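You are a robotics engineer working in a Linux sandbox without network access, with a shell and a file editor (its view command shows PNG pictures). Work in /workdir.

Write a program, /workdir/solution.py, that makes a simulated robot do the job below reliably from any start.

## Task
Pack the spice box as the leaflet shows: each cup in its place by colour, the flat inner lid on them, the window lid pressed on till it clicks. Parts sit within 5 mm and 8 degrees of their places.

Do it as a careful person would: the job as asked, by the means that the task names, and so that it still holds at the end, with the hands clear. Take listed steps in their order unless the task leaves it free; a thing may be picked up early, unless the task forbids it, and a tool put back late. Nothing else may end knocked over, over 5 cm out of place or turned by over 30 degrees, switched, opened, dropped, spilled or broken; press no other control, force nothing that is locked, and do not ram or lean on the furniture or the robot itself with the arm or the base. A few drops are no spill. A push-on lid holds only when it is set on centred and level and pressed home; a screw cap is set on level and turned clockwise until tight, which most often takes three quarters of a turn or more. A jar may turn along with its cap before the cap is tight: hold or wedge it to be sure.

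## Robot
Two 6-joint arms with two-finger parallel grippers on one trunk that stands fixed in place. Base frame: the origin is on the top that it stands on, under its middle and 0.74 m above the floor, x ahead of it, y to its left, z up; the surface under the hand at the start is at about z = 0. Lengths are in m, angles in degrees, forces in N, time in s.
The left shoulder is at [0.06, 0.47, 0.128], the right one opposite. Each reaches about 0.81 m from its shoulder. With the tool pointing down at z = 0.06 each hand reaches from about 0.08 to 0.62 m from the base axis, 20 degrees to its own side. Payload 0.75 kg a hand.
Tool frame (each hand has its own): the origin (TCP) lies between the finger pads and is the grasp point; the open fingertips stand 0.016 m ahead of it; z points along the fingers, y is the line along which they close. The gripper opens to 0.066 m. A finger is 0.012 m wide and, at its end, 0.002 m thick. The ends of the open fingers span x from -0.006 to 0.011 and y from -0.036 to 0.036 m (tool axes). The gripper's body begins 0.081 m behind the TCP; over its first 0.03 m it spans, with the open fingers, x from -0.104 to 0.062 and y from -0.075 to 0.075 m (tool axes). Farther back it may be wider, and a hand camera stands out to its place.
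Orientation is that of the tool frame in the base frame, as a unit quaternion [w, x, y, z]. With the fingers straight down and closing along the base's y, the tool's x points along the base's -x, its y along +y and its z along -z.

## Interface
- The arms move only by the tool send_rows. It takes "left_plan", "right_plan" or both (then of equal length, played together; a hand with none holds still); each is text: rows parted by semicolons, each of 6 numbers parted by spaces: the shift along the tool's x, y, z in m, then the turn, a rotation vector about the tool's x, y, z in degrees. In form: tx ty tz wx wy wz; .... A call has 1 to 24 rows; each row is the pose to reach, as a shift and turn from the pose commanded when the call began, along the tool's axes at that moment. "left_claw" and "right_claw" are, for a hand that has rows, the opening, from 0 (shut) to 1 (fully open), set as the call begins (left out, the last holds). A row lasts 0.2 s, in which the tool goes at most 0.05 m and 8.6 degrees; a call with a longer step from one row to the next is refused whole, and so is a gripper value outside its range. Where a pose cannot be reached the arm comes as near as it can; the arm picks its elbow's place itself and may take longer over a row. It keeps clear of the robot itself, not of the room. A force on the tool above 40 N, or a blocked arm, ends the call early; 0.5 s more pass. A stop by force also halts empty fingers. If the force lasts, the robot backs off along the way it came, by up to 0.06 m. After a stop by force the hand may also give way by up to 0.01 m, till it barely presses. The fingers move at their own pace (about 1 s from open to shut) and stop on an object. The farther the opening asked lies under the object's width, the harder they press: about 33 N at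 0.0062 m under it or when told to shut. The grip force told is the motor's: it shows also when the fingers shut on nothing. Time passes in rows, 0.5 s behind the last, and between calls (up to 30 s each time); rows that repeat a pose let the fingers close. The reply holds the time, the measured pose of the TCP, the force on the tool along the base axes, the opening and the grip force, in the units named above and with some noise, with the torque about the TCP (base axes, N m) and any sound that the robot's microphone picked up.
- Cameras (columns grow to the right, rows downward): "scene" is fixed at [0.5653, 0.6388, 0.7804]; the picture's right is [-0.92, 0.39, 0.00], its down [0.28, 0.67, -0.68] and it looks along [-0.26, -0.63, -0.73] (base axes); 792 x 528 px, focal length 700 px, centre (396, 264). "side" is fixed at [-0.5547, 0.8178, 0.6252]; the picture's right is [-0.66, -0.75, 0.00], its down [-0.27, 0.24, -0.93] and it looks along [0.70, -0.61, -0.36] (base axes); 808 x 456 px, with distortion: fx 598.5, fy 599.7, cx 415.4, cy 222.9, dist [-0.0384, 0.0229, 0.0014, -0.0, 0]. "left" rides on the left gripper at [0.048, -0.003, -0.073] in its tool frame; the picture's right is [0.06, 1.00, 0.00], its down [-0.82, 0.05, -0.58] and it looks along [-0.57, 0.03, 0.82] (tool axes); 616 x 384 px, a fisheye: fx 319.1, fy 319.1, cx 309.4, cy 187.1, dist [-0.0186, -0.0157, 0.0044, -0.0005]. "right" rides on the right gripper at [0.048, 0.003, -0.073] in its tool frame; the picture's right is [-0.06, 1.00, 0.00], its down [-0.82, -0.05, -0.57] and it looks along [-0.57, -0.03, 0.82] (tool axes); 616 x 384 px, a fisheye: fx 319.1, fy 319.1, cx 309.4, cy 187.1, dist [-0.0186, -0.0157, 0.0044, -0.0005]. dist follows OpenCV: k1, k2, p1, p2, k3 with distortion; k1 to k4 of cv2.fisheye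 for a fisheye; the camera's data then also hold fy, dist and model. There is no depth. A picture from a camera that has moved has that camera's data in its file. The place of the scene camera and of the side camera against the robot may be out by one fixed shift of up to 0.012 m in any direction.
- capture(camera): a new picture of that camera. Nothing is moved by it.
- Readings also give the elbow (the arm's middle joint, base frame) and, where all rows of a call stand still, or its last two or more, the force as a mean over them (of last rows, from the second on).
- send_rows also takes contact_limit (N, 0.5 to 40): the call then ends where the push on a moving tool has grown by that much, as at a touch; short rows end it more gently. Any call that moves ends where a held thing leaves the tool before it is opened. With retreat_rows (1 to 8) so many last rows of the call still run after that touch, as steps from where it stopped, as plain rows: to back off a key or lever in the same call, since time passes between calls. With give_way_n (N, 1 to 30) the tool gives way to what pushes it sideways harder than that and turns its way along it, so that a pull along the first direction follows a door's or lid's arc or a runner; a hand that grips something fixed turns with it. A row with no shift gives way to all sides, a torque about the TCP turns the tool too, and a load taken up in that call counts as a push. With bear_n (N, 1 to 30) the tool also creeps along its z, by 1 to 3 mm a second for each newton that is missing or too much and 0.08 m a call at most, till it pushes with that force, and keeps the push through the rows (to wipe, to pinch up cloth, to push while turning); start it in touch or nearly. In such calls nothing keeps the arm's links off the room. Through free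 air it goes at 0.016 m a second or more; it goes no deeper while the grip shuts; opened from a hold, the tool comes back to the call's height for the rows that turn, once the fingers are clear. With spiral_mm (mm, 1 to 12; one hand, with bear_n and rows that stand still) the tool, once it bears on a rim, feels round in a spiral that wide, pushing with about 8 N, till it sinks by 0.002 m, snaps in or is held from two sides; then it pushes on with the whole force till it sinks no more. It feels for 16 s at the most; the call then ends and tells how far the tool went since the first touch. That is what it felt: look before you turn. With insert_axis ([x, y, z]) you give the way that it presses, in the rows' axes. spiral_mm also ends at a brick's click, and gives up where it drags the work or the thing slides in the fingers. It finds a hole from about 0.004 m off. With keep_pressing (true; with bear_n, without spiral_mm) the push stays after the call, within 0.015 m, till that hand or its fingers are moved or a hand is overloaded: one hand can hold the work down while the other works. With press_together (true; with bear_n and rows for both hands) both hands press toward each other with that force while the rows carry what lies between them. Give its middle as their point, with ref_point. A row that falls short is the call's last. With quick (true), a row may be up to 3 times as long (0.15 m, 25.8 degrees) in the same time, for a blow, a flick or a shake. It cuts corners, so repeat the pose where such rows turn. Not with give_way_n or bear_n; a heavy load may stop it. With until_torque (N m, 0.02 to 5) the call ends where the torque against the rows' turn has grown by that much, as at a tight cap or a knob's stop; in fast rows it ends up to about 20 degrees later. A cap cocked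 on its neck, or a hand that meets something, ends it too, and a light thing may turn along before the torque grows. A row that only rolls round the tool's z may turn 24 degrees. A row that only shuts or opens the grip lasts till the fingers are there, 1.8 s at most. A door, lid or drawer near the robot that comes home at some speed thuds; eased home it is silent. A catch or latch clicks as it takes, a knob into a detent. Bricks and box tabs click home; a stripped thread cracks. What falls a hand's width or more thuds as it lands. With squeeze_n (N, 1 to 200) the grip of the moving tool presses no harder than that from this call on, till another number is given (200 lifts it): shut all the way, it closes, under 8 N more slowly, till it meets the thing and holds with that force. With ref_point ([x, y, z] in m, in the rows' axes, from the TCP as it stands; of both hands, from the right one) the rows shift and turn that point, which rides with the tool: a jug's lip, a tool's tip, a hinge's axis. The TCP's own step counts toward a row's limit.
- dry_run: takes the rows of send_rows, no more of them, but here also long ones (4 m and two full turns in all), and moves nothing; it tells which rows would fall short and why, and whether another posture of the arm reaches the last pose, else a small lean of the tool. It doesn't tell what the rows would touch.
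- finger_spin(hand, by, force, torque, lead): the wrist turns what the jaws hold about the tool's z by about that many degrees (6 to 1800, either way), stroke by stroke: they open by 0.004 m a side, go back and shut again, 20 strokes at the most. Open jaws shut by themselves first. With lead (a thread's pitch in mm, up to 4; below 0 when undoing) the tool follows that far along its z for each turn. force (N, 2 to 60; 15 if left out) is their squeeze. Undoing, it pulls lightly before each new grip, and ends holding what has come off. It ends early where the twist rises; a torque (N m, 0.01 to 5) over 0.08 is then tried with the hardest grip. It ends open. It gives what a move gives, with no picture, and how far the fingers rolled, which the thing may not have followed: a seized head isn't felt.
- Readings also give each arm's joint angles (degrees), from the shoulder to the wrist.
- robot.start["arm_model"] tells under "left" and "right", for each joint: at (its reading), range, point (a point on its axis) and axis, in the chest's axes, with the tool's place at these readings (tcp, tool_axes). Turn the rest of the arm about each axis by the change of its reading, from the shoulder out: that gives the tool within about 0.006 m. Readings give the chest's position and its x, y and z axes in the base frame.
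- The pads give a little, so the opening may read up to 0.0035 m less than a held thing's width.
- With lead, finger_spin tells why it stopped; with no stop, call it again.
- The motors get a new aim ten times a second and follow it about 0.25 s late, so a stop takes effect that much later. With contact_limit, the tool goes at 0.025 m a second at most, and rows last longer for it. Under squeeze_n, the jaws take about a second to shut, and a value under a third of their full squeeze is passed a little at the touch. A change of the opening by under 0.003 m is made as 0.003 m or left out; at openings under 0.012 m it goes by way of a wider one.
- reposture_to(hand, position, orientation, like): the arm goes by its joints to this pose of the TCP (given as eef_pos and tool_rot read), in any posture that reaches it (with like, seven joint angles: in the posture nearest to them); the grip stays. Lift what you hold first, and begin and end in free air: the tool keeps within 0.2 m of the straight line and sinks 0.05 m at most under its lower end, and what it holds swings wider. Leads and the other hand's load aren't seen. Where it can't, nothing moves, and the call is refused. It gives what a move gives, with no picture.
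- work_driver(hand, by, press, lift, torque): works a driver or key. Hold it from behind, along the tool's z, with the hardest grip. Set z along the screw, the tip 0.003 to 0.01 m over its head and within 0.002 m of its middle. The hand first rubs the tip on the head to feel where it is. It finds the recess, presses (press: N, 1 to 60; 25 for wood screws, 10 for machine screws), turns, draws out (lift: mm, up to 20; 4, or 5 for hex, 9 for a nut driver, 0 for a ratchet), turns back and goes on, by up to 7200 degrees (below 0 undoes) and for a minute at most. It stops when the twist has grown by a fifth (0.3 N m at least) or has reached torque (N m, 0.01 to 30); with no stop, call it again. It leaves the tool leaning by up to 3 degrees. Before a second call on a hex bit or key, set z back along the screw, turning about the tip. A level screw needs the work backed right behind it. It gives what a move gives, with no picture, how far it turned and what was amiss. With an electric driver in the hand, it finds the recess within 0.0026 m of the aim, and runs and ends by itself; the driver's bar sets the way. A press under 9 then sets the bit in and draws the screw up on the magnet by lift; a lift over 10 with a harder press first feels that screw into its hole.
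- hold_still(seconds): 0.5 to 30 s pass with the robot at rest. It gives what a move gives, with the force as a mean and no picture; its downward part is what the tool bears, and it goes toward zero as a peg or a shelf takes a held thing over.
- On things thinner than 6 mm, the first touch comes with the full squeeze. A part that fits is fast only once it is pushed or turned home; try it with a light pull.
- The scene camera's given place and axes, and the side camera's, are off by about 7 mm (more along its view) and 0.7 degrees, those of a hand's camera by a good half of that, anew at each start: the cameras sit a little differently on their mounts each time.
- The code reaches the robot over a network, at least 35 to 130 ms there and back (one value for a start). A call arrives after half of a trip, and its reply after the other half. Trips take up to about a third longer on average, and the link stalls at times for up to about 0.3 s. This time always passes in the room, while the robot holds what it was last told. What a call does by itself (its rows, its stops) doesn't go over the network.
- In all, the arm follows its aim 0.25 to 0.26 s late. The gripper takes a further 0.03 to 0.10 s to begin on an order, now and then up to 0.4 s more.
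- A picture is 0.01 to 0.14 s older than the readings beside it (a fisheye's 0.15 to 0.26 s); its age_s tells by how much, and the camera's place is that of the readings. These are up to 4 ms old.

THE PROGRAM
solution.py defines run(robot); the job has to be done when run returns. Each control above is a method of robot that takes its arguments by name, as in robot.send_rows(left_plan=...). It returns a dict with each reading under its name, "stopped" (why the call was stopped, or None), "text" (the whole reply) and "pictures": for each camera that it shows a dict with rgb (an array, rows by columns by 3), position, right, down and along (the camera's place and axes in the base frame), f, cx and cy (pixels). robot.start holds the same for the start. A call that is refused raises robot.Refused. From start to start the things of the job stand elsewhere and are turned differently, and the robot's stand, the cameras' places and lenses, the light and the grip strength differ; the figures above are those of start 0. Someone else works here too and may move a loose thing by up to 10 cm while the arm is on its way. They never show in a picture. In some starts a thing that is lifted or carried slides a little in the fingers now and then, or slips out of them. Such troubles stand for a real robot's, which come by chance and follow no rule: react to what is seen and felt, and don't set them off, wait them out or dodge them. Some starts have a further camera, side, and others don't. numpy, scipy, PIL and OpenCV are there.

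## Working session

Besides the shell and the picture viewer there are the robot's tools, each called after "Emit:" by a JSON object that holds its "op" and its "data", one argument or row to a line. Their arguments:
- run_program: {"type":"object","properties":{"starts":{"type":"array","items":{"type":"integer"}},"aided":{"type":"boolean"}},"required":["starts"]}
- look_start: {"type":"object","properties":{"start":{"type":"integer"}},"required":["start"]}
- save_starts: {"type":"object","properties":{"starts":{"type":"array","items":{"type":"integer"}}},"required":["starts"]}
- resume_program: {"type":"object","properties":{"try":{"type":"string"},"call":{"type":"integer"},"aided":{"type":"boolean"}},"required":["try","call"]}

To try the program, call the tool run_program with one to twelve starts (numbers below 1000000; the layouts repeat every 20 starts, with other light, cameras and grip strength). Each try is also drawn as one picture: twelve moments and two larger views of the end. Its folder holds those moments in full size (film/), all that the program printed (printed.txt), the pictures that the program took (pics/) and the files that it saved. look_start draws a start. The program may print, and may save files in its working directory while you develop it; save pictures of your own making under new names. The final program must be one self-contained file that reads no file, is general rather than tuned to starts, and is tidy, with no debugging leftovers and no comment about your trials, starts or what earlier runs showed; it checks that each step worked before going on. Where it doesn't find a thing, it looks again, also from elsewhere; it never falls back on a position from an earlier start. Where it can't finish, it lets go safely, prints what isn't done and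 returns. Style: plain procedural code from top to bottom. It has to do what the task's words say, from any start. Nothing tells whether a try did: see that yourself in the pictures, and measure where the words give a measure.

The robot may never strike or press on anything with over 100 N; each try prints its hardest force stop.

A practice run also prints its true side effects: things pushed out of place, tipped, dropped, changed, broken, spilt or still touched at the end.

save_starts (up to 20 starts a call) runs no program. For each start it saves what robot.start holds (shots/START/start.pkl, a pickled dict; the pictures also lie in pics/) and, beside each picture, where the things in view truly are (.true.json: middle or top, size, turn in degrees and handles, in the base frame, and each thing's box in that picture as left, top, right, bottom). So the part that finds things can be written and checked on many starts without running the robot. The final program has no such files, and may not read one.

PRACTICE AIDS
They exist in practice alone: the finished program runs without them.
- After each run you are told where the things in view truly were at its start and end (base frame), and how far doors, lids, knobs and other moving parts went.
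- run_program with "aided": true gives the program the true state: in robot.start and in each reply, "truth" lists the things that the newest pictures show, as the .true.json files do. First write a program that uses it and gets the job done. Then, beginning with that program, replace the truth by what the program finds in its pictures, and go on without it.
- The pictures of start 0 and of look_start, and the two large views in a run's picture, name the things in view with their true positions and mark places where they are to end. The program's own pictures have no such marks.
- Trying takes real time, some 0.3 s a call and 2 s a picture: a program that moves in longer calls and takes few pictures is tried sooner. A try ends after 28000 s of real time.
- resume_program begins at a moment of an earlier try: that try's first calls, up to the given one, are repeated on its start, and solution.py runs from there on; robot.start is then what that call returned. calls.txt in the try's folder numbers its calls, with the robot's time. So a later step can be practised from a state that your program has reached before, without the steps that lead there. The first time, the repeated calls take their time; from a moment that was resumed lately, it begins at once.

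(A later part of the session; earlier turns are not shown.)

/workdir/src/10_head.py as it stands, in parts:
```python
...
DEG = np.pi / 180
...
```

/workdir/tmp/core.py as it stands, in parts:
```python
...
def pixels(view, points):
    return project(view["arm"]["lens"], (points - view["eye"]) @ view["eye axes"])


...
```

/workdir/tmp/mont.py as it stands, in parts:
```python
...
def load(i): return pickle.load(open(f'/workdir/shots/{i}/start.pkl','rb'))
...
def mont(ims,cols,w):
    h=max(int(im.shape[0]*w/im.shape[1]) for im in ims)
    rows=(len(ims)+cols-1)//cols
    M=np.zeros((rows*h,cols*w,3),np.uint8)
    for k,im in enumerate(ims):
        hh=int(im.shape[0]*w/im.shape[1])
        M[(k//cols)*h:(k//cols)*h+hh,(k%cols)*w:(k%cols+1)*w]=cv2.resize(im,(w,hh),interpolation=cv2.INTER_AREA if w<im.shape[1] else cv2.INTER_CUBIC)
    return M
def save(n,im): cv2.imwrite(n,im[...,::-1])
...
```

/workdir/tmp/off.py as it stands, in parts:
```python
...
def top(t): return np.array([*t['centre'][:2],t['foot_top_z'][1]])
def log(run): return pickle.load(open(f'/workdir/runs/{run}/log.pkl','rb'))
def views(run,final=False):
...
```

```bash
cd /workdir; cat src/60_hold.py
```

```text
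# ---------------------------------------------------------------- choosing grips and ways

def room_to_cups(job, name, points):
    others = np.array([job["places"][other] for other in SPICES if other != name])
    return apart(points[..., None, :], others).min(-1) - CUP["radius"]


def room_to_wall(job, points, inside):
    out = apart(points, job["places"]["box"])
    return np.where(inside, BOX["inside"] - out, out - BOX["radius"])


def over_box(job, points):
    return apart(points, job["places"]["box"]) < BOX["inside"]


def room_about(job, name, points):
    """How far points are from the other cups and from the wall of the box, as seen from above."""
    return np.minimum(room_to_cups(job, name, points), room_to_wall(job, points, over_box(job, points)))


def finger_room(job, name, place, axes):
    """How far the fingers can stand off a thing before they meet another cup or the rim of the box."""
    def backs(level):
        half_width, thickness = FINGER_END + FINGER_TAPER * (CUP["depth"] + level)
        return place + np.array([[x * half_width, y * (CUP["radius"] + thickness), 0]
                                 for x in (-1, 0, 1) for y in (-1, 1)]) @ axes.T

    if name not in SPICES or place[2] > BOX["height"] + 0.015:
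        return 0.01
    return min(room_to_cups(job, name, backs(0.0)).min(),
               room_to_wall(job, backs(BOX["height"] - place[2]), over_box(job, place)).min())


def pose_cost(job, arm, name, place, yaw, lean):
    """How awkward it is to hold a thing at a place with the hand turned so; infinite if it can't be done."""
    axes = pointing_down(yaw, lean)
    if not (within_reach(arm, place + 0.05 * UP, axes) and within_reach(arm, place, axes)):
        return np.inf
    body = place - shape_of(name)["depth"] * UP + HAND_BODY @ axes.T
    _, along, out = ((body - job["leaflet"]) @ LEAFLET_AXES).T
    beside = np.maximum(LEAFLET_SIDES[0] - along, along - LEAFLET_SIDES[1])
    body_room = min(np.maximum(out, beside).min(), apart(body, [0, 0]).min() - 0.03)
    return (0.3 * (facing(arm, place, axes) - 0.3 * bearing(place - arm["shoulder"])) ** 2 + abs(lean) / (10 * DEG)
            + (max(0.04 - body_room, 0) / 0.005) ** 2
            + (max(0.007 - finger_room(job, name, place, axes), 0) / 0.002) ** 2)


def plan_grip(job, arm, name, goal, most_lean=25 * DEG):
    """The hand's axes for taking a thing and for setting it down at a goal, or None if the arm can't do both."""
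    yaws = np.arange(-180, 180, 2) * DEG
    best, plan = np.inf, None
    for lean in np.array([0, 4, 8, -8, 12, 16, -16, 20, 25]) * DEG:
        if abs(lean) > min(most_lean, 5 * DEG * best):
            break
        costs = np.array([[pose_cost(job, arm, name, place, yaw, lean) for yaw in yaws]
                          for place in (job["places"][name], goal)])
        if costs.min(1).sum() < best:
            best, plan = costs.min(1).sum(), [pointing_down(yaw, lean) for yaw in yaws[costs.argmin(1)]]
    return plan


def free_spot(job, name):
    """The roomiest spot for a cup on the bare table that both hands reach."""
    spots = np.mgrid[9:26, -9:10, 0:1].reshape(3, -1).T * 0.01 + UP * CUP["height"]
    spots = np.array([spot for spot in spots if all(within_reach(job[hand], spot + 0.06 * UP, pointing_down(0.0))
                                                    for hand in ("left", "right"))])
    room = np.min([room_to_wall(job, spots, False), room_to_cups(job, name, spots),
                   apart(spots[:, None], job["tray"]).min(1) - TRAY_MARGIN, apart(spots, [0, 0]) - 0.06], 0)
    return spots[np.argmax(np.minimum(room, 0.08) + 0.1 * spots[:, 0] - 0.02 * np.abs(spots[:, 1]))]


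def way_round(job, arm, name, start, goal):
    """A corner between two points that takes a cup round the other cups rather than over them."""
    best, corner = np.inf, (start + goal) / 2
    for via in (start + goal) / 2 + np.mgrid[-5:6, -5:6, 0:1].reshape(3, -1).T * 0.025:
        if within_reach(arm, via, pointing_down(0.0)) and 0.13 < via[0] < max(start[0], goal[0], 0.36):
            way = np.vstack([np.linspace(start, via, 20), np.linspace(via, goal, 20)])
            overlap = np.clip(CUP["radius"] + 0.004 - room_about(job, name, way[1:]), 0, 0.01)
            cost = np.sum(apart(way[1:], way[:-1]) * (1 + overlap / 0.002))
            if cost < best:
                best, corner = cost, via
    return corner


# ---------------------------------------------------------------- taking, carrying, setting down

def gripping(arm):
    return arm["held"] is not None and abs(arm["opening"] - shape_of(arm["held"]["name"])["width"]) < 0.007


def held_place(arm):
    hand, axes, _ = true_pose(arm)
    return hand + axes @ arm["held"]["offset"]


def check_held(arm):
    """Measure how the held thing sits in the fingers. Returns the picture with that thing blanked out, or None."""
    if not gripping(arm):
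        return None
    held, view = arm["held"], look(arm)
    shape, axes = shape_of(held["name"]), view["hand axes"]
    fit = locate(view, held["name"], held_place(arm), 0.008, 0.008, 0.3, axes @ held["axis"])
    if not fit:
        return None
    held["offset"], held["axis"] = (fit["centre"] - view["hand"]) @ axes, fit["axis"] @ axes
    circle = heading(np.arange(80) * np.pi / 40) @ rot(np.cross(UP, fit["axis"])).T
    top, foot = (fit["centre"] + fit["axis"] * z for z in (shape["rings"][0][1], -shape["height"]))
    beyond = np.ones_like(view["clear"])
    for value, outline in ((0, np.vstack([end + circle * (shape["radius"] + 0.002) for end in (top, foot)])),
                           (1, top + circle * shape["window"])):
        cv2.fillConvexPoly(beyond, cv2.convexHull(pixels(view, outline).astype(np.int32)), value)
    view["clear"] *= beyond
    return view


def holding_at(arm, place, axes):
    """The hand's pose, near the given axes, that has the held thing level at a place."""
    axes = rot(np.cross(axes @ arm["held"]["axis"], UP)) @ axes
    return place - axes @ arm["held"]["offset"], axes


def bring(arm, place, axes, tolerance=0.0012):
    """Bring the held thing to a place in free air."""
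    hand, axes = holding_at(arm, place, axes)
    return move(arm, [hand], axes, 0.05) and settle(arm, hand, axes, tolerance)


def set_down(arm, place, axes):
    """Lower the held thing onto a place, and a little farther, so that it surely stands."""
    hand, axes = holding_at(arm, place - 0.003 * UP, axes)
    return move(arm, [hand], axes, 0.02, False)


def rise(arm, by, speed=0.05):
    place, axes, _ = true_pose(arm)
    return move(arm, [place + by * UP], axes, speed, False)


def let_go(job, arm):
    """Open the fingers as far as there is room, and draw them up and away."""
    name = arm["held"]["name"]
    shape, job["places"][name] = shape_of(name), held_place(arm)
    if gripping(arm):
        room = finger_room(job, name, job["places"][name], true_pose(arm)[1])
        set_fingers(arm, shape["width"] + 2 * np.clip(room - 0.001, 0.0012, 0.006))
    arm["held"] = None
    rise(arm, shape["depth"] + 0.022, 0.04)
    set_fingers(arm, FULL_OPENING, 1 + int((FULL_OPENING - arm["opening"]) / 0.013))


def take(job, arm, name, axes):
    """Close in on a thing, looking again at each step, and grip it. False if it isn't in the fingers after that."""
    shape, planned = shape_of(name), job["places"][name]
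    travel(arm, planned + 0.045 * UP, axes)
    room = finger_room(job, name, planned, axes)
    if room < 0.003:
        set_fingers(arm, shape["width"] + 0.006, 1)
    for height in (0.015, 0.004, -shape["depth"], -shape["depth"]):
        fit = locate(look(arm), name, job["places"][name], sight=0.4)
        if not fit or apart(fit["centre"], planned) > 0.015:
            rise(arm, 0.03)
            set_fingers(arm, FULL_OPENING, 1)
            return False
        job["places"][name] = fit["centre"]
        if true_pose(arm)[0][2] > fit["centre"][2] + height + 0.004:
            move(arm, [fit["centre"] + height * UP], axes, 0.05, room > 0.003)
        if height < 0.01:
            settle(arm, fit["centre"] + height * UP, axes, 0.0012 if room > 0.003 or height > 0 else 0.003)
    set_fingers(arm, 0.0, 6, squeeze_n=shape["squeeze"])
    hand, axes, _ = true_pose(arm)
    arm["held"] = {"name": name, "offset": (fit["centre"] - hand) @ axes * [1, 0, 1], "axis": fit["axis"] @ axes,
                   "from": fit["centre"], "axes": axes}
    if gripping(arm) and rise(arm, 0.014) and check_held(arm):
        return True
    if gripping(arm):
        move(arm, [hand], axes, 0.03, False)
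    let_go(job, arm)
    return False


def carry(job, arm, goal, axes):
    """Lift the held thing to the height of a goal and carry it there."""
    name, start = arm["held"]["name"], held_place(arm)
    if start[2] < goal[2] - 0.004 and not rise(arm, goal[2] - start[2] + 0.002, 0.08):
        return False
    end, axes = holding_at(arm, goal, axes)
    corners = [way_round(job, arm, name, at_height(start, goal[2]), goal) + end - goal] if name in SPICES else []
    return move(arm, corners + [end], axes)


def note_surroundings(job, view, name):
    """Note the box and the other cups if a picture shows them near the hand, in case they have been moved there."""
    found = cups_in(view, at_height(view["hand"], CUP["height"]), 0.08)
    found["box"] = locate(view, "box", at_height(view["hand"], BOX["height"]), 0.14, 0.004, 0.4, tilt=0.1 * DEG)
    for other, fit in found.items():
        if fit and other != name and apart(fit["centre"], job["places"][other]) > 0.015:
            job["places"][other] = fit["centre"]


def set_aside(job, arm):
    """Put down whatever the hand holds: a cup where both hands reach it, a lid where it lay."""
    name, spot, axes = (arm["held"][key] for key in ("name", "from", "axes"))
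    for _ in range(3):
        if name in SPICES:
            spot, lean = free_spot(job, name), np.arcsin(-arm["held"]["axis"][0])
            yaw = min(np.arange(-180, 180, 5) * DEG, key=lambda yaw: (pose_cost(job, arm, name, spot, yaw, lean),
                                                                      abs(yaw)))
            axes = pointing_down(yaw, lean)
        view = gripping(arm) and carry(job, arm, spot + CARRY_HEIGHT * UP, axes) and check_held(arm)
        if not view or name not in SPICES:
            break
        note_surroundings(job, view, name)
        if apart(spot, free_spot(job, name)) < 0.015:
            break
    if gripping(arm) and bring(arm, spot + 0.008 * UP, axes, 0.004):
        set_down(arm, spot, axes)
    done = gripping(arm)
    let_go(job, arm)
    return done
```

```bash
cd /workdir; cat src/70_task.py; cat tmp/dbg.py; cat build.sh; cat tmp/pr.sh tmp/show.py tmp/score.py tmp/off.py
```

```text
# ---------------------------------------------------------------- the cups

def place_in_box(job, name):
    """A cup's place. The pattern turns with the cups that are in it already, should the box have been turned."""
    box, steps = job["places"]["box"], dict(zip(job["order"], PATTERN))
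    turns = [bearing(job["places"][other] - box) - bearing(steps[other])
             for other in job["packed"] if steps[other].any()]
    turn = bearing(heading(np.array(turns)).sum(0))
    return at_height(box + rot(UP * turn) @ steps[name] * PITCH, box[2] - BOX["height"] + BOX["floor"] + CUP["height"])


def way_in(job, name):
    """The point near a cup's place where it has the most room to go down."""
    place = place_in_box(job, name)
    spots = place + np.mgrid[-24:25, -24:25, 0:1].reshape(3, -1).T * 0.0005
    room = np.minimum(room_about(job, name, spots), CUP["radius"] + 0.006)
    return spots[np.argmax(room - 0.1 * apart(spots, place))]


def follow_box(job, view):
    """Refine the places of the box and its cups from a picture taken above it. False if the box isn't there."""
    places = job["places"]
    box = locate(view, "box", places["box"], 0.01, 0.003, 0.18, tilt=0.1 * DEG)
    if not box or abs(box["centre"][2] - places["box"][2]) > 0.003:
        return False
    shift = (box["centre"] - places["box"]) * min(1.0, 2.5 * box["sight"] * box["match"] ** 3)
    for name in ["box", *job["packed"]]:
        places[name] = places[name] + shift
    return True


def look_into_box(job, yaw):
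    """Take a picture of the whole box, wherever it stands now, and note its place."""
    for turn in np.array([0, 40, -40, 80]) * DEG:
        view = look_at(use(job, "right"), job["places"]["box"] + 0.02 * heading(yaw + turn), yaw + turn, 0.22)
        box = locate(view, "box", job["places"]["box"], 0.02, 0.005, 0.6, tilt=0.3 * DEG)
        if box:
            job["places"]["box"] = box["centre"]
            return view
        find(job, "box")
    raise RuntimeError("the box could not be made out")


def inspect_cups(job):
    """Look at the cups in the box, and list as packed those that stand level in their places."""
    expected = {name for name in SPICES if name in job["packed"] or over_box(job, job["places"][name])}
    cups = {}
    for yaw in np.array([0, 70, -60]) * DEG:
        view = look_into_box(job, yaw)
        floor = place_in_box(job, job["order"][0])
        cups = {**cups_in(view, floor, 0.07), **cups}
        for name in expected - set(cups):
            cup = locate(view, name, at_height(job["places"][name], floor[2]))
            if cup:
                cups[name] = cup
        if expected <= set(cups):
            break
    job["places"].update({name: cup["centre"] for name, cup in cups.items()})
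    standing = [name for name, cup in cups.items() if over_box(job, cup["centre"])
                and abs(cup["centre"][2] - floor[2]) < 0.004 and cup["axis"][2] > np.cos(7 * DEG)]
    job["packed"] = [name for name in job["packed"] if name in standing]
    job["packed"] = [name for name in standing if apart(job["places"][name], place_in_box(job, name))
                     < (0.0042 if name in job["packed"] else 0.0035)]
    return set(cups)


def stand_in_box(job, arm, axes):
    """Lower the held cup between its neighbours, looking at each step, and stand it in its place."""
    name = arm["held"]["name"]
    if not (carry(job, arm, way_in(job, name) + CARRY_HEIGHT * UP, axes)):
        return False
    for height, aim in ((0.05, way_in), (0.041, way_in), (0.016, way_in), (0.005, place_in_box)):
        view = check_held(arm)
        if not view or (not follow_box(job, view) and height > BOX["height"]):
            return False
        goal = aim(job, name) + height * UP
        if not bring(arm, goal, axes, 0.0012 if height > CUP["height"] else 0.002):
            return False
        if held_place(arm)[2] > goal[2] + 0.008:
            return False
    return set_down(arm, place_in_box(job, name), axes)


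def move_cup(job, name):
    """Take a cup one step on: into the box if the right hand reaches it, else to where that hand does."""
    to_box = plan_grip(job, job["right"], name, place_in_box(job, name), 12 * DEG)
    across = None
    if not to_box and job["places"][name][1] > 0.03 and apart(job["places"][name], free_spot(job, name)) > 0.03:
        across = plan_grip(job, job["left"], name, free_spot(job, name))
    if across:
        if take(job, use(job, "left"), name, across[0]) and set_aside(job, job["left"]):
            return
    else:
        to_box = to_box or plan_grip(job, job["right"], name, place_in_box(job, name))
        if not to_box:
            raise RuntimeError("the %s cup or its place is out of reach" % name)
        arm = use(job, "right")
        if take(job, arm, name, to_box[0]):
            if stand_in_box(job, arm, to_box[1]):
                let_go(job, arm)
            else:
                set_aside(job, arm)
            if name in inspect_cups(job):
                return
    find(job, name)


def pack_cups(job):
    tries = dict.fromkeys(SPICES, 0)
    while len(job["packed"]) < len(SPICES):
        name = next(job["order"][k] for k in FILLING_ORDER if job["order"][k] not in job["packed"])
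        tries[name] += 1
        if tries[name] > 10:
            raise RuntimeError("the %s cup could not be stood in its place" % name)
        move_cup(job, name)


# ---------------------------------------------------------------- the lids

def seat_of(job, name):
    return job["places"]["box"] + UP * (SHAPES[name]["seat"] - BOX["height"])


def lay_on_box(job, arm, axes):
    """Centre the held lid over the box, level, and lower it till it rests."""
    name = arm["held"]["name"]
    height = SHAPES[name]["height"]
    view = carry(job, arm, job["places"]["box"] + UP * (height + 0.035), axes) and check_held(arm)
    if not (view and follow_box(job, view)):
        return False
    return (bring(arm, job["places"]["box"] + UP * (height + 0.014), axes) and check_held(arm)
            and bring(arm, job["places"]["box"] + UP * (height + 0.004), axes, 0.0007)
            and set_down(arm, seat_of(job, name), axes))


def clicked(arm):
    return "snap" in arm["heard"] or "click" in arm["heard"]


def press_home(arm):
    """Press straight down, harder step by step, till the lid clicks. Then take the weight off it."""
    aim, axes, _ = true_pose(arm, arm["command"])
    start, rest = true_pose(arm)[0], arm["command"]
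    for _ in range(18):
        last = clicked(arm)
        aim = aim - 0.003 * UP - 0.4 * at_height(true_pose(arm)[0] - start, 0.0)
        reply = send(arm, [joints_for(arm, aim, axes, arm["command"])[0]] * 2)
        if last or reply["stopped"] or np.linalg.norm(reply[arm["name"] + "_ft_force"]) > 35:
            break
    send(arm, list(np.linspace(arm["command"], rest, 4)[1:]))
    return clicked(arm)


def lid_is_on(job, name):
    """Look whether a lid sits level and centred at its height on the box."""
    for yaw in np.array([0, 60]) * DEG:
        view = look_at(job["right"], job["places"]["box"] + 0.01 * heading(yaw), yaw, 0.25)
        seat = seat_of(job, name)
        lid = locate(view, name, seat, 0.03, 0.012, 0.55)
        if lid:
            job["places"][name] = lid["centre"]
            if abs(lid["centre"][2] - seat[2]) < 0.003 and lid["axis"][2] > np.cos(2 * DEG):
                return True
    return False


def put_on_lid(job, name):
    arm = use(job, "right")
    look_into_box(job, 0.0)
    find(job, name, np.array([0.4, -0.42, 0.0]))
    for _ in range(8):
        plan = plan_grip(job, arm, name, seat_of(job, name))
        if not plan:
            raise RuntimeError("the %s or the box is out of reach" % name)
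        if take(job, arm, name, plan[0]):
            arm["heard"] = ""
            if lay_on_box(job, arm, plan[1]):
                home = name == "inner lid" or press_home(arm)
                let_go(job, arm)
                if lid_is_on(job, name) and home:
                    return
            else:
                set_aside(job, arm)
                look_into_box(job, 0.0)
        find(job, name)
    raise RuntimeError("the %s could not be seated" % name)


# ---------------------------------------------------------------- the job

def hands_clear(job):
    for arm in (job["left"], job["right"]):
        if arm["held"]:
            set_aside(job, arm)
        park(arm)


def run(robot):
    job = {"left": new_arm(robot, "left"), "right": new_arm(robot, "right"),
           "places": {}, "sightings": [], "packed": []}
    lids = ["inner lid", "window lid"]
    try:
        take_command(job["left"])
        take_command(job["right"])
        survey(job)
        pack_cups(job)
        while lids:
            put_on_lid(job, lids[0])
            lids.pop(0)
        print("The spice box is packed and its window lid has clicked home.")
    except (RuntimeError, robot.Refused) as trouble:
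        print("Stopped: %s." % trouble)
        print("Not in place:", ", ".join([name + " cup" for name in SPICES if name not in job["packed"]] + lids))
    try:
        hands_clear(job)
    except robot.Refused as trouble:
        print("The hands could not be drawn back: %s." % trouble)


# ---- development wrapper
import pickle, time, traceback
np.set_printoptions(suppress=True, precision=4, linewidth=200)
LOG = []; TRUTH = {}; STATE = {"t": 0, "calls": 0}
class Spy:
    def __init__(s, robot):
        s.r = robot; s.start = robot.start; s.Refused = robot.Refused
        for t in robot.start.get("truth") or []: TRUTH[t["name"]] = t
    def __getattr__(s, n):
        def call(**k):
            STATE["calls"] += 1
            r = getattr(s.r, n)(**k)
            for t in r.get("truth") or []: TRUTH[t["name"]] = t
            STATE["t"] = r.get("time", STATE["t"])
            if n != "capture":
                STATE["reply"] = r
                LOG.append((n, STATE["calls"], k, {a: b for a, b in r.items() if a not in ("pictures", "truth")}))
                extra = [l for l in r["text"].split("\n") if l and not l.startswith(("left", "right", "time", "chest", "truth", "stops so far", "stopped"))]
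                if extra or r["stopped"]: say(n, r["stopped"], extra); event(r.get("heard") or str(r["stopped"])[26:60])
            else: STATE["pic"] = list(r["pictures"].values())[0]["rgb"]
            return r
        return call
OUT = open("trace.txt", "w"); EVENTS = []
def say(*a): print("[%d %.0fs]" % (STATE["calls"], STATE["t"]), *a, file=OUT, flush=True)
def event(t): EVENTS.append("%d:%s" % (STATE["calls"], t)); say("EVENT", t)
def true_top(name):
    for n, t in TRUTH.items():
        if name in n and "leaflet" not in n: return np.array([*t["centre"][:2], t["foot_top_z"][1]]), t["tilt"]
    return np.full(3, np.nan), 0
def slim(arm): return {k: (v.copy() if hasattr(v, "copy") else v) for k, v in arm.items() if k != "robot"}
_look = look
def look(arm):
    v = _look(arm)
    LOG.append(("view", STATE["calls"], slim(arm), v["q"], np.asarray(STATE["pic"], np.uint8), dict(TRUTH), [f.name for f in traceback.extract_stack()[-5:-1]]))
    return v
_follow = follow
def follow(arm, path, free=True):
    q0, c0 = arm["q"], arm["command"]; r = _follow(arm, path, free)
    LOG.append(("follow", STATE["calls"], arm["name"], q0, c0, np.array(path), arm["q"], arm["command"], free, true_pose(arm)[0] - true_pose(arm, path[-1])[0], arm["lead"].copy()))
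    return r
_locate = locate
def locate(view, name, near, *a, **k):
    f = _locate(view, name, near, *a, **k)
    if f: say("  see", view["arm"]["name"][0], name, f["centre"], "d", ((f["centre"] - near) * 1e3).round(1), "m%.2f s%.2f" % (f["match"], f["sight"]), "tilt", (f["axis"][:2] / DEG).round(1), *(("err", ((f["centre"] - true_top(name)[0]) * 1e3).round(1), true_top(name)[1]) if TRUTH else ()))
    else: say("  MISS", view["arm"]["name"][0], name, near, true_top(name) if TRUTH else "")
    return f
def traced(n):
    f = globals()[n]
    def g(*a, **k):
        nm = [x for x in a if isinstance(x, str)] + [x["name"][0] for x in a if isinstance(x, dict) and "name" in x]
        if n not in ("follow_box", "check_held"): say(">>", n, *nm)
        r = f(*a, **k)
        if n == "inspect_cups":
            j = a[0]; say("PACKED", [(c[:3], c in j["packed"], ((j["places"][c] - place_in_box(j, c)) * 1e3).round(1)) for c in r])
            if set(r) - set(j["packed"]): event("off " + ",".join(set(r) - set(j["packed"])))
        elif n == "check_held" and r: say("  held", (a[0]["held"]["offset"] * 1e3).round(1), (a[0]["held"]["axis"][:2] / DEG).round(1), a[0]["opening"])
        elif n not in ("move_cup", "put_on_lid") and not r: event("!" + n + " " + " ".join(nm))
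        return r
    globals()[n] = g
for n in "move_cup put_on_lid take set_aside stand_in_box lay_on_box press_home lid_is_on inspect_cups find follow_box check_held".split(): traced(n)
_run = run
def run(robot):
    t0 = time.process_time()
    try: _run(Spy(robot))
    finally:
        say("cpu %.0f" % (time.process_time() - t0), "pictures", sum(e[0] == "view" for e in LOG))
        print("; ".join(EVENTS)[:700], "| cpu %.0f" % (time.process_time() - t0))
        pickle.dump(LOG, open("log.pkl", "wb"))
#!/bin/bash
# usage: build.sh [extra files appended]
cd /workdir; cat src/[0-8]*.py > tmp/core.py; cat src/[0-8]*.py "$@" > solution.py; python3 -m py_compile solution.py
#!/bin/bash
# pr.sh RUN from to [grep]
awk -v a=$2 -v b=$3 '{c=substr($1,2)+0; if(c>=a&&c<=b)print}' /workdir/runs/$1/trace.txt | grep -E "${4:-.}" | sed -E "s/array//g; s/[][(),']/ /g; s/  */ /g; s/\. / /g; s/ [0-9]+s / /; s/ see / /; s/([ -])0\./\1./g" | cut -c1-${5:-140}
from off import *
V={v['call']:v for v in views(sys.argv[1])}; ims=[]
for c in map(int,sys.argv[3:]):
    c=min(V,key=lambda k:abs(k-c)); im=V[c]['raw'].copy(); cv2.putText(im,str(c),(5,20),0,.6,(255,255,0),2); ims.append(im)
n=int(sys.argv[2]); save('l.png',mont(ims,n,min(1500//n,750)))
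from off import *
import glob,os
order=['turmeric','chilli','cardamom','urad','mustard','masoor','cumin']
for d in sorted(glob.glob(f'/workdir/runs/{sys.argv[1]}_*')):
    L=pickle.load(open(d+'/log.pkl','rb')); V=[e for e in L if e[0]=='view']; v={'truth':V[-1][5]}
    if not v['truth']: continue
    b=ttop(v,'spice box'); P=np.array([ttop(v,n)-b for n in order]); e0=apart(P,PATTERN*.0585); a=min(np.arange(-30,30,.25)*DEG,key=lambda a:apart(P,PATTERN@rot(UP*a).T*.0585).max())
    F=max(np.linalg.norm(e[3][h+'_ft_force']) for e in L if e[0]=='send_rows' for h in('left','right'))
    print(os.path.basename(d),'cups',(apart(P,PATTERN@rot(UP*a).T*.0585)*1e3).round(0),'turn %.1f unturned %.1f'%(a/DEG,e0.max()*1e3),'z',(P[:,2].max()*1e3).round(),*[((ttop(v,n)-b)*1e3).round() for n in('inner lid','window lid')],'box moved %.0f'%(1e3*apart(b,ttop({'truth':V[4][5]},'spice box'))),'F %.0f'%F)
import sys; sys.path.insert(0,'/workdir/tmp')
from mont import mont,save,load,truth,pickle
from geo import draw,circ
import core; from core import *
np.set_printoptions(suppress=True,linewidth=200)
class Fake:
    def __init__(s,start): s.start=start
    def capture(s,camera): return {'pictures':{camera:s.pic}}
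def old_views(f):
    L=pickle.load(open(f'/workdir/runs/{f}/log.pkl','rb')); rb=Fake(L[0][1]); arms={h:new_arm(rb,h) for h in('left','right')}; V={'left':[],'right':[]}
    for e in L:
        if e[0]=='cap' and e[1] in V: take_reading(arms[e[1]],e[3]); rb.pic=e[2]; V[e[1]].append(look(arms[e[1]])); V[e[1]][-1]['truth']={t['name']:t for t in e[3].get('truth',[])}
    return arms,V,{t['name']:t for t in L[0][1]['truth']}
def top(t): return np.array([*t['centre'][:2],t['foot_top_z'][1]])
def log(run): return pickle.load(open(f'/workdir/runs/{run}/log.pkl','rb'))
def views(run,final=False):
    L=log(run); V=[]; last={e[2]['name']:e[2] for e in L if e[0]=='view'}
    for e in L:
        if e[0]!='view': continue
        arm=e[2]
        if final: arm=dict(arm,errors=last[arm['name']]['errors'],mount=last[arm['name']]['mount'])
        rgb=cv2.GaussianBlur(e[4].astype(np.float32),(0,0),.6)
        V.append(place_view({'arm':arm,'q':e[3],'rgb':rgb,'raw':e[4],'steel':rgb.min(2),'clear':clear_of_fingers(arm,rgb.shape[:2]),'truth':e[5],'call':e[1],'stack':e[6]}))
    return V
def ttop(v,name):
    for n,t in v['truth'].items():
        if name in n and 'leaflet' not in n: return top(t)
def ring_draw(im,v,rings,c,axis=UP,col=(255,0,0),k=1):
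    for r,z,_ in rings:
        P=c+(heading(np.linspace(0,2*np.pi,48,endpoint=False))*r+UP*z)@rot(np.cross(UP,axis)).T
        for p in pixels(v,P): cv2.circle(im,(int((p[0]+.5)*k),int((p[1]+.5)*k)),1,col,-1)
    return im
```

```bash
cd /workdir/tmp; python3 score.py 011; ./pr.sh 011_start8 50 100; echo; ./pr.sh 011_start9 24 75
```

```text
011_start12 cups [2. 1. 2. 0. 3. 0. 3.] turn -1.0 unturned 4.0 z -9.0 [0. 1. 8.] [ 0.  0. 38.] box moved 5 F 26
011_start13 cups [2. 1. 4. 1. 0. 3. 2.] turn -5.2 unturned 8.6 z -9.0 [ 1. -1.  8.] [ 0.  0. 38.] box moved 2 F 27
011_start3 cups [0. 2. 2. 2. 2. 1. 2.] turn -1.5 unturned 3.4 z -9.0 [-1.  0.  8.] [ 0.  0. 38.] box moved 1 F 25
011_start4 cups [0. 2. 1. 2. 2. 1. 0.] turn 0.2 unturned 2.3 z -9.0 [ 0. -1.  8.] [ 0.  0. 38.] box moved 4 F 27
011_start5 cups [1. 3. 3. 1. 2. 3. 1.] turn 1.2 unturned 4.1 z -9.0 [0. 0. 8.] [ 0.  0. 38.] box moved 2 F 23
011_start6 cups [2. 1. 0. 2. 2. 2. 0.] turn 1.5 unturned 3.3 z -9.0 [1. 0. 8.] [ 0.  0. 38.] box moved 3 F 26
011_start8 cups [167.  70. 256. 289. 370. 161. 355.] turn -30.0 unturned 399.1 z 12.0 [ 107. -424.  -23.] [   0. -253.    9.] box moved 0 F 17
011_start9 cups [175. 408. 267. 301. 408. 175. 338.] turn -21.2 unturned 429.3 z 17.0 [ 211. -479.  -23.] [  53. -236.    9.] box moved 0 F 16
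 50 MISS r chilli .1816 -.0308 .0366 .183 -.087 .036 0 
 52 EVENT !take chilli r
 52 >> find chilli
 55 r chilli .1856 -.0904 .0353 d 4 -59.6 -4.7 m1.00 s1.00 tilt -2.1 -.4 err 2.6 -3.4 -.7 0
 55 >> move_cup chilli
 55 >> take chilli r
 57 r chilli .1853 -.0904 .0366 d -.3 .1 1.3 m0.97 s1.00 tilt -0 .5 err 2.3 -3.4 .6 0
 59 r chilli .1854 -.0897 .0362 d .1 .6 -.4 m1.00 s1.00 tilt .1 .5 err 2.4 -2.7 .2 0
 61 r chilli .1857 -.0902 .0366 d .3 -.4 .4 m1.00 s1.00 tilt .3 .4 err 2.7 -3.2 .6 0
 63 r chilli .1854 -.0898 .0369 d -.2 .3 .3 m0.97 s1.00 tilt .1 .4 err 2.4 -2.8 .9 0
 66 r chilli .1858 -.0913 .0507 d -0 -.1 0 m1.00 s0.77 tilt .4 1 err 1.8 -3.3 .7 1
 66 held .1 -0 -8.9 -.4 .1 .0546
 66 >> stand_in_box r
 68 send_rows stopped in row 8 right hand : the held thing left the tool; the commanded pose is now the measured one 
 68 EVENT nd : the held thing left the tool;
 69 EVENT !stand_in_box r
 69 >> set_aside r
 71 EVENT !set_aside r
 71 >> inspect_cups
 73 r box .3312 -.1082 .0492 d -.3 .2 1.2 m0.98 s0.79 tilt .1 -0 err .2 -4.2 1.2 0
 73 MISS r chilli .3405 -.1068 .0402 .316 -.157 .06 87 
 75 r box .3315 -.1085 .0485 d .3 -.3 -.7 m1.00 s0.79 tilt -.1 -.1 err .5 -4.5 .5 0
 75 MISS r chilli .3405 -.1068 .0395 .316 -.157 .06 87 
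 78 r box .3322 -.1086 .0483 d .7 -.1 -.2 m0.98 s0.79 tilt 0 0 err 1.2 -4.6 .3 0
 78 MISS r chilli .3405 -.1068 .0393 .316 -.157 .06 87 
 78 PACKED 
 78 >> find chilli
 81 MISS r chilli .3405 -.1068 .04 .316 -.157 .06 87 
 81 MISS r chilli .3405 -.1068 .07 .316 -.157 .06 87 
 83 MISS r chilli .3405 -.1068 .04 .316 -.157 .06 87 
 83 MISS r chilli .3405 -.1068 .07 .316 -.157 .06 87 
 85 MISS r chilli .4 -.1068 .04 .316 -.157 .06 87 
 85 MISS r chilli .4 -.1068 .07 .316 -.157 .06 87 
 87 MISS r chilli .3955 -.202 .04 .316 -.157 .06 87 
 87 MISS r chilli .3955 -.202 .07 .316 -.157 .06 87 
 89 MISS r chilli .2855 -.202 .04 .316 -.157 .06 87 
 89 MISS r chilli .2855 -.202 .07 .316 -.157 .06 87 
 91 MISS r chilli .2305 -.1068 .04 .316 -.157 .06 87 
 91 MISS r chilli .2305 -.1068 .07 .316 -.157 .06 87 
 93 MISS r chilli .2855 -.0115 .04 .316 -.157 .06 87 
 93 MISS r chilli .2855 -.0115 .07 .316 -.157 .06 87 
 95 MISS r chilli .3955 -.0115 .04 .316 -.157 .06 87 
 95 MISS r chilli .3955 -.0115 .07 .316 -.157 .06 87 
 96 cpu 26 pictures 34

 24 r box .2731 -.1159 .048 d -60.4 9.4 0 m1.00 s0.82 tilt .8 -.3 err 2.1 .1 0 0
 24 r box .2697 -.1181 .0474 d 20.9 -74.5 -.6 m0.98 s0.90 tilt .5 .4 err -1.3 -2.1 -.6 0
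 24 r box .2706 -.1163 .0475 d -33.1 -52.2 -.5 m0.99 s0.85 tilt .7 .1 err -.4 -.3 -.5 0
 24 r box .2695 -.1176 .049 d -61.4 10.9 1 m1.00 s0.82 tilt .3 -.1 err -1.5 -1.6 1 0
 24 r box .2692 -.118 .0485 d 18.9 -75.9 .5 m0.98 s0.90 tilt -.2 .1 err -1.8 -2 .5 0
 24 r box .2692 -.1179 .0486 d -35.2 -52.2 .6 m1.00 s0.86 tilt .1 -.1 err -1.8 -1.9 .6 0
 24 >> move_cup chilli
 25 >> take chilli l
 27 l chilli .298 .2065 .0409 d 8 11.5 -2.7 m1.00 s1.00 tilt .4 .5 err -9 2.5 .9 0
 29 l chilli .2988 .2066 .0411 d .8 .2 .3 m1.00 s1.00 tilt .3 .1 err -8.2 2.6 1.1 0
 31 l chilli .2992 .2064 .0412 d .4 -.3 .1 m1.00 s1.00 tilt .3 .1 err -7.8 2.4 1.2 0
 33 l chilli .2995 .2069 .0412 d .3 .6 -.1 m1.00 s1.00 tilt .3 .2 err -7.5 2.9 1.2 0
 35 EVENT !take chilli l
 35 >> find chilli
 38 l chilli .2983 .2055 .0397 d -.9 -.9 -.3 m1.00 s1.00 tilt -.6 .7 err -8.7 1.5 -.3 0
 38 >> move_cup chilli
 38 >> take chilli l
 40 l chilli .2985 .2062 .041 d .1 .7 1.3 m1.00 s1.00 tilt .4 -.1 err -8.5 2.2 1 0
 42 l chilli .2989 .2068 .0411 d .5 .6 .1 m1.00 s1.00 tilt .3 .2 err -8.1 2.8 1.1 0
 44 l chilli .299 .2064 .0413 d .1 -.4 .2 m1.00 s1.00 tilt .3 .1 err -8 2.4 1.3 0
 46 l chilli .2992 .2069 .0414 d .1 .5 .1 m1.00 s0.97 tilt .3 .2 err -7.8 2.9 1.4 0
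 49 l chilli .2992 .2067 .0544 d .3 0 -0 m1.00 s0.77 tilt .4 -.1 err -7.8 2.7 1.4 0
 49 held 0 .1 -8.6 -.3 .2 .0541
 49 >> set_aside l
 51 send_rows stopped in row 8 left hand : the held thing left the tool; the commanded pose is now the measured one 
 51 EVENT d : the held thing left the tool; 
 54 EVENT !set_aside l
 54 >> find chilli
 56 MISS l chilli .1832 .1996 .04 .331 .271 .065 87 
 56 MISS l chilli .1832 .1996 .07 .331 .271 .065 87 
 58 MISS l chilli .1832 .1996 .04 .331 .271 .065 87 
 58 MISS l chilli .1832 .1996 .07 .331 .271 .065 87 
 60 MISS l chilli .2932 .1996 .04 .331 .271 .065 87 
 60 MISS l chilli .2932 .1996 .07 .331 .271 .065 87 
 62 MISS l chilli .2382 .1043 .04 .331 .271 .065 87 
 62 MISS l chilli .2382 .1043 .07 .331 .271 .065 87 
 64 MISS l chilli .17 .1043 .04 .331 .271 .065 87 
 64 MISS l chilli .17 .1043 .07 .331 .271 .065 87 
 66 MISS l chilli .17 .1996 .04 .331 .271 .065 87 
 66 MISS l chilli .17 .1996 .07 .331 .271 .065 87 
 68 MISS l chilli .17 .2948 .04 .331 .271 .065 87 
 68 MISS l chilli .17 .2948 .07 .331 .271 .065 87 
 70 MISS l chilli .2382 .2948 .04 .331 .271 .065 87 
 70 MISS l chilli .2382 .2948 .07 .331 .271 .065 87 
 71 cpu 23 pictures 27
```

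```bash
cd /workdir/tmp; python3 show.py 011_start8 3 64 66 70 74 76 80
```

```text
(no output)
```

View /workdir/tmp/l.png

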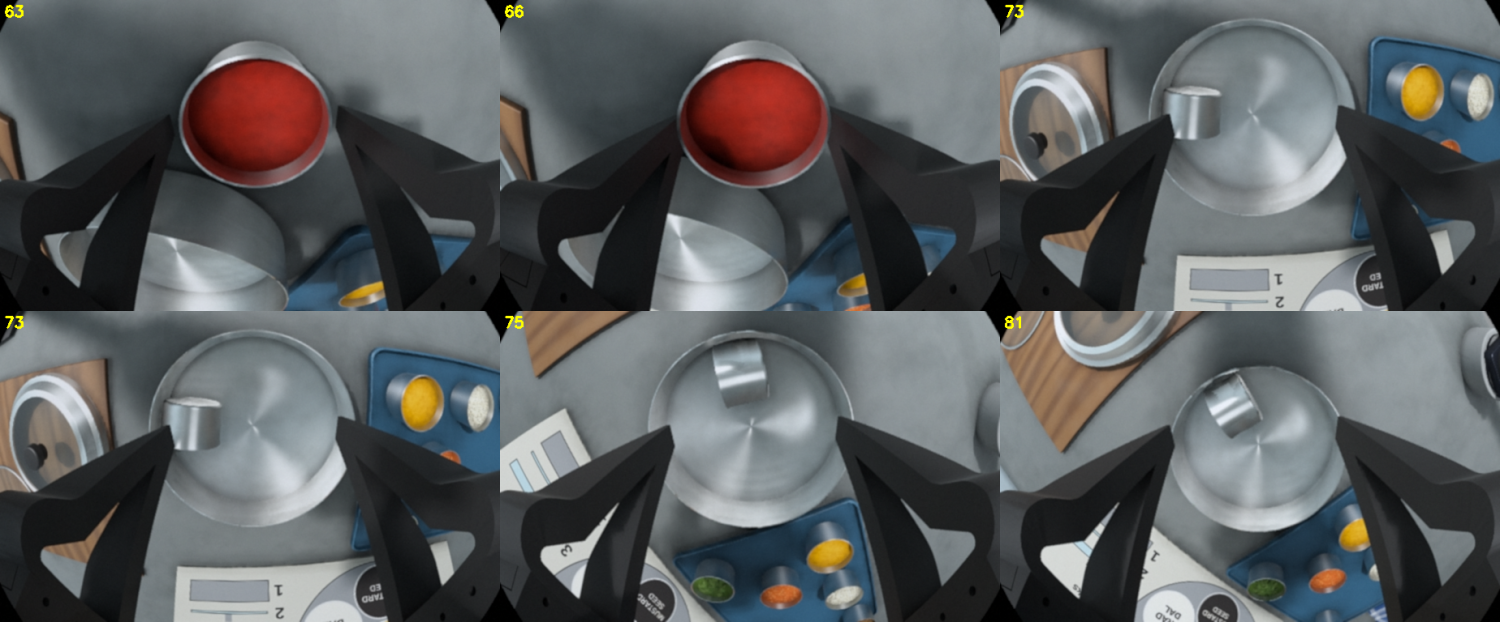

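```bash
cd /workdir/tmp; cat > slips.py <<'E'
from off import *
import glob,os
for d in sorted(sum([glob.glob(f'/workdir/runs/{a}_*') for a in sys.argv[1:]],[])):
    L=pickle.load(open(d+'/log.pkl','rb'))
    for i,e in enumerate(L):
        if e[0]=='send_rows' and e[3]['stopped']:
            h='left' if 'left_plan' in e[2] else 'right'
            pv=[x for x in L[:i] if x[0]=='view'][-1]; nv=[x for x in L[i:] if x[0]=='view']
            held=pv[2]['held']; name=held['name'] if held else None
            p0=[x for x in L[:i] if x[0]=='send_rows'][-1][3]
            out=''
            if name:
                for v in nv[:1]+nv[2:3]:
                    for n,t in v[5].items():
                        if name in n and 'leaflet' not in n: out+=' -> %s tilt %s'%(top(t),t['tilt'])
            print(os.path.basename(d)[4:],e[1],h[0],name,e[3]['stopped'][8:45],'rows',e[2][h+'_plan'].count(';')+1,'from',np.round(p0[h+'_eef_pos'],3),'at',np.round(e[3][h+'_eef_pos'],3),'open',e[3][h+'_opening'],e[3].get('heard'),out)
E
python3 slips.py 010 011; cat ../runs/011_start8/printed.txt; ls ../runs/011_start8 ../runs/011_start8/film; cat ../runs/011_start9/printed.txt
```

```text
start2 459 r window lid in row 6 (right hand): the held thing rows 8 from [ 0.282 -0.245  0.068] at [ 0.281 -0.244  0.122] open 0.0 None  -> [ 0.282 -0.247  0.057] tilt 0 -> [ 0.282 -0.247  0.057] tilt 0
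start12 461 l turmeric in row 5 (left hand): the held thing  rows 6 from [0.255 0.144 0.057] at [0.257 0.144 0.1  ] open 0.0133 None  -> [0.257 0.168 0.04 ] tilt 0 -> [0.257 0.168 0.04 ] tilt 0
start5 193 l None in row 4 (left hand): the held thing  rows 4 from [0.224 0.169 0.047] at [0.225 0.168 0.063] open 0.0081 None 
start5 427 r inner lid in row 6 (right hand): the held thing rows 7 from [ 0.38  -0.59   0.046] at [ 0.378 -0.59   0.104] open 0.0 None  -> [ 0.374 -0.59   0.025] tilt 0 -> [ 0.374 -0.59   0.025] tilt 0
start6 34 l chilli in row 6 (left hand): the held thing  rows 6 from [0.359 0.254 0.061] at [0.36  0.255 0.106] open 0.021 None  -> [0.356 0.251 0.04 ] tilt 0 -> [0.356 0.251 0.04 ] tilt 0
start6 73 r chilli in row 9 (right hand): the held thing rows 13 from [ 0.217 -0.034  0.102] at [ 0.382 -0.056  0.103] open 0.0168 None  -> [ 0.304 -0.054  0.084] tilt 0 -> [ 0.304 -0.054  0.084] tilt 0
start6 152 r cardamom in row 6 (right hand): the held thing rows 6 from [ 0.219 -0.035  0.055] at [ 0.22  -0.035  0.108] open 0.0164 None  -> [ 0.24  -0.093  0.036] tilt 0 -> [ 0.24  -0.093  0.036] tilt 0
start6 309 l masoor in row 8 (left hand): the held thing  rows 15 from [0.362 0.162 0.098] at [0.322 0.044 0.103] open 0.0 None  -> [0.344 0.093 0.04 ] tilt 0 -> [0.344 0.093 0.04 ] tilt 0
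start8 68 r chilli in row 8 (right hand): the held thing rows 11 from [ 0.185 -0.087  0.11 ] at [ 0.341 -0.102  0.106] open 0.0136 None  -> [ 0.316 -0.157  0.06 ] tilt 87 -> [ 0.316 -0.157  0.06 ] tilt 87
start9 51 l chilli in row 8 (left hand): the held thing  rows 22 from [0.307 0.193 0.102] at [0.188 0.184 0.101] open 0.0177 None  -> [0.331 0.271 0.065] tilt 87 -> [0.331 0.271 0.065] tilt 87
Stopped: the chilli was not found.
Not in place: turmeric cup, chilli cup, cardamom cup, urad cup, mustard cup, masoor cup, cumin cup, inner lid, window lid
52:!take chilli r; 68:nd): the held thing left the tool;; 69:!stand_in_box r; 71:!set_aside r | cpu 26
../runs/011_start8:
calls.txt
film
film.png
log.pkl
pics
printed.txt
solution.py
trace.txt

../runs/011_start8/film:
00_0s.png
01_13s.png
02_30s.png
03_45s.png
04_64s.png
05_75s.png
06_94s.png
07_108s.png
08_122s.png
09_139s.png
10_162s.png
11_178s.png
Stopped: the chilli was not found.
Not in place: turmeric cup, chilli cup, cardamom cup, urad cup, mustard cup, masoor cup, cumin cup, inner lid, window lid
35:!take chilli l; 51:d): the held thing left the tool; ; 54:!set_aside l | cpu 23
```

```bash
cd /workdir/tmp
cat > crop.py <<'E'
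from off import *
ims=[]
for run,c0 in (('011_start8',72),('011_start9',55)):
    for v in views(run):
        if v['call']<c0: continue
        t=[t for n,t in v['truth'].items() if 'chilli' in n][0]
        p=pixels(v,np.array(t['centre']))
        if not(0<p[0]<616 and 0<p[1]<384): continue
        im=cv2.getRectSubPix(v['raw'],(130,130),tuple(map(float,p))); im=cv2.resize(im,None,fx=2,fy=2,interpolation=cv2.INTER_CUBIC)
        cv2.putText(im,str(v['call']),(5,20),0,.6,(255,255,0),2); ims.append(im)
    print(t)
save('l.png',mont(ims,6,260))
a=v['arm']; print(a['range']/DEG, a['mount'])
E
python3 crop.py; python3 -c "import mujoco" 
```

```text
{'name': 'chilli powder cup', 'centre': [0.316, -0.157, 0.03], 'size': [0.056, 0.056, 0.036], 'yaw': -153.0, 'tilt': 87, 'foot_top_z': [0.0, 0.06]}
{'name': 'chilli powder cup', 'centre': [0.331, 0.271, 0.031], 'size': [0.056, 0.056, 0.036], 'yaw': -117.0, 'tilt': 87, 'foot_top_z': [-0.003, 0.065]}
[[-175.  175.]
 [-104.   70.]
 [   2.  178.]
 [-175.  175.]
 [-105.  126.]
 [-175.  175.]] (array([ 0.04697519, -0.00234188, -0.08703328]), array([[ 0.06540622, -0.8165564 , -0.57354832],
       [ 0.99782594,  0.04886168,  0.04422593],
       [-0.00808843, -0.57519404,  0.81797701]]))
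```

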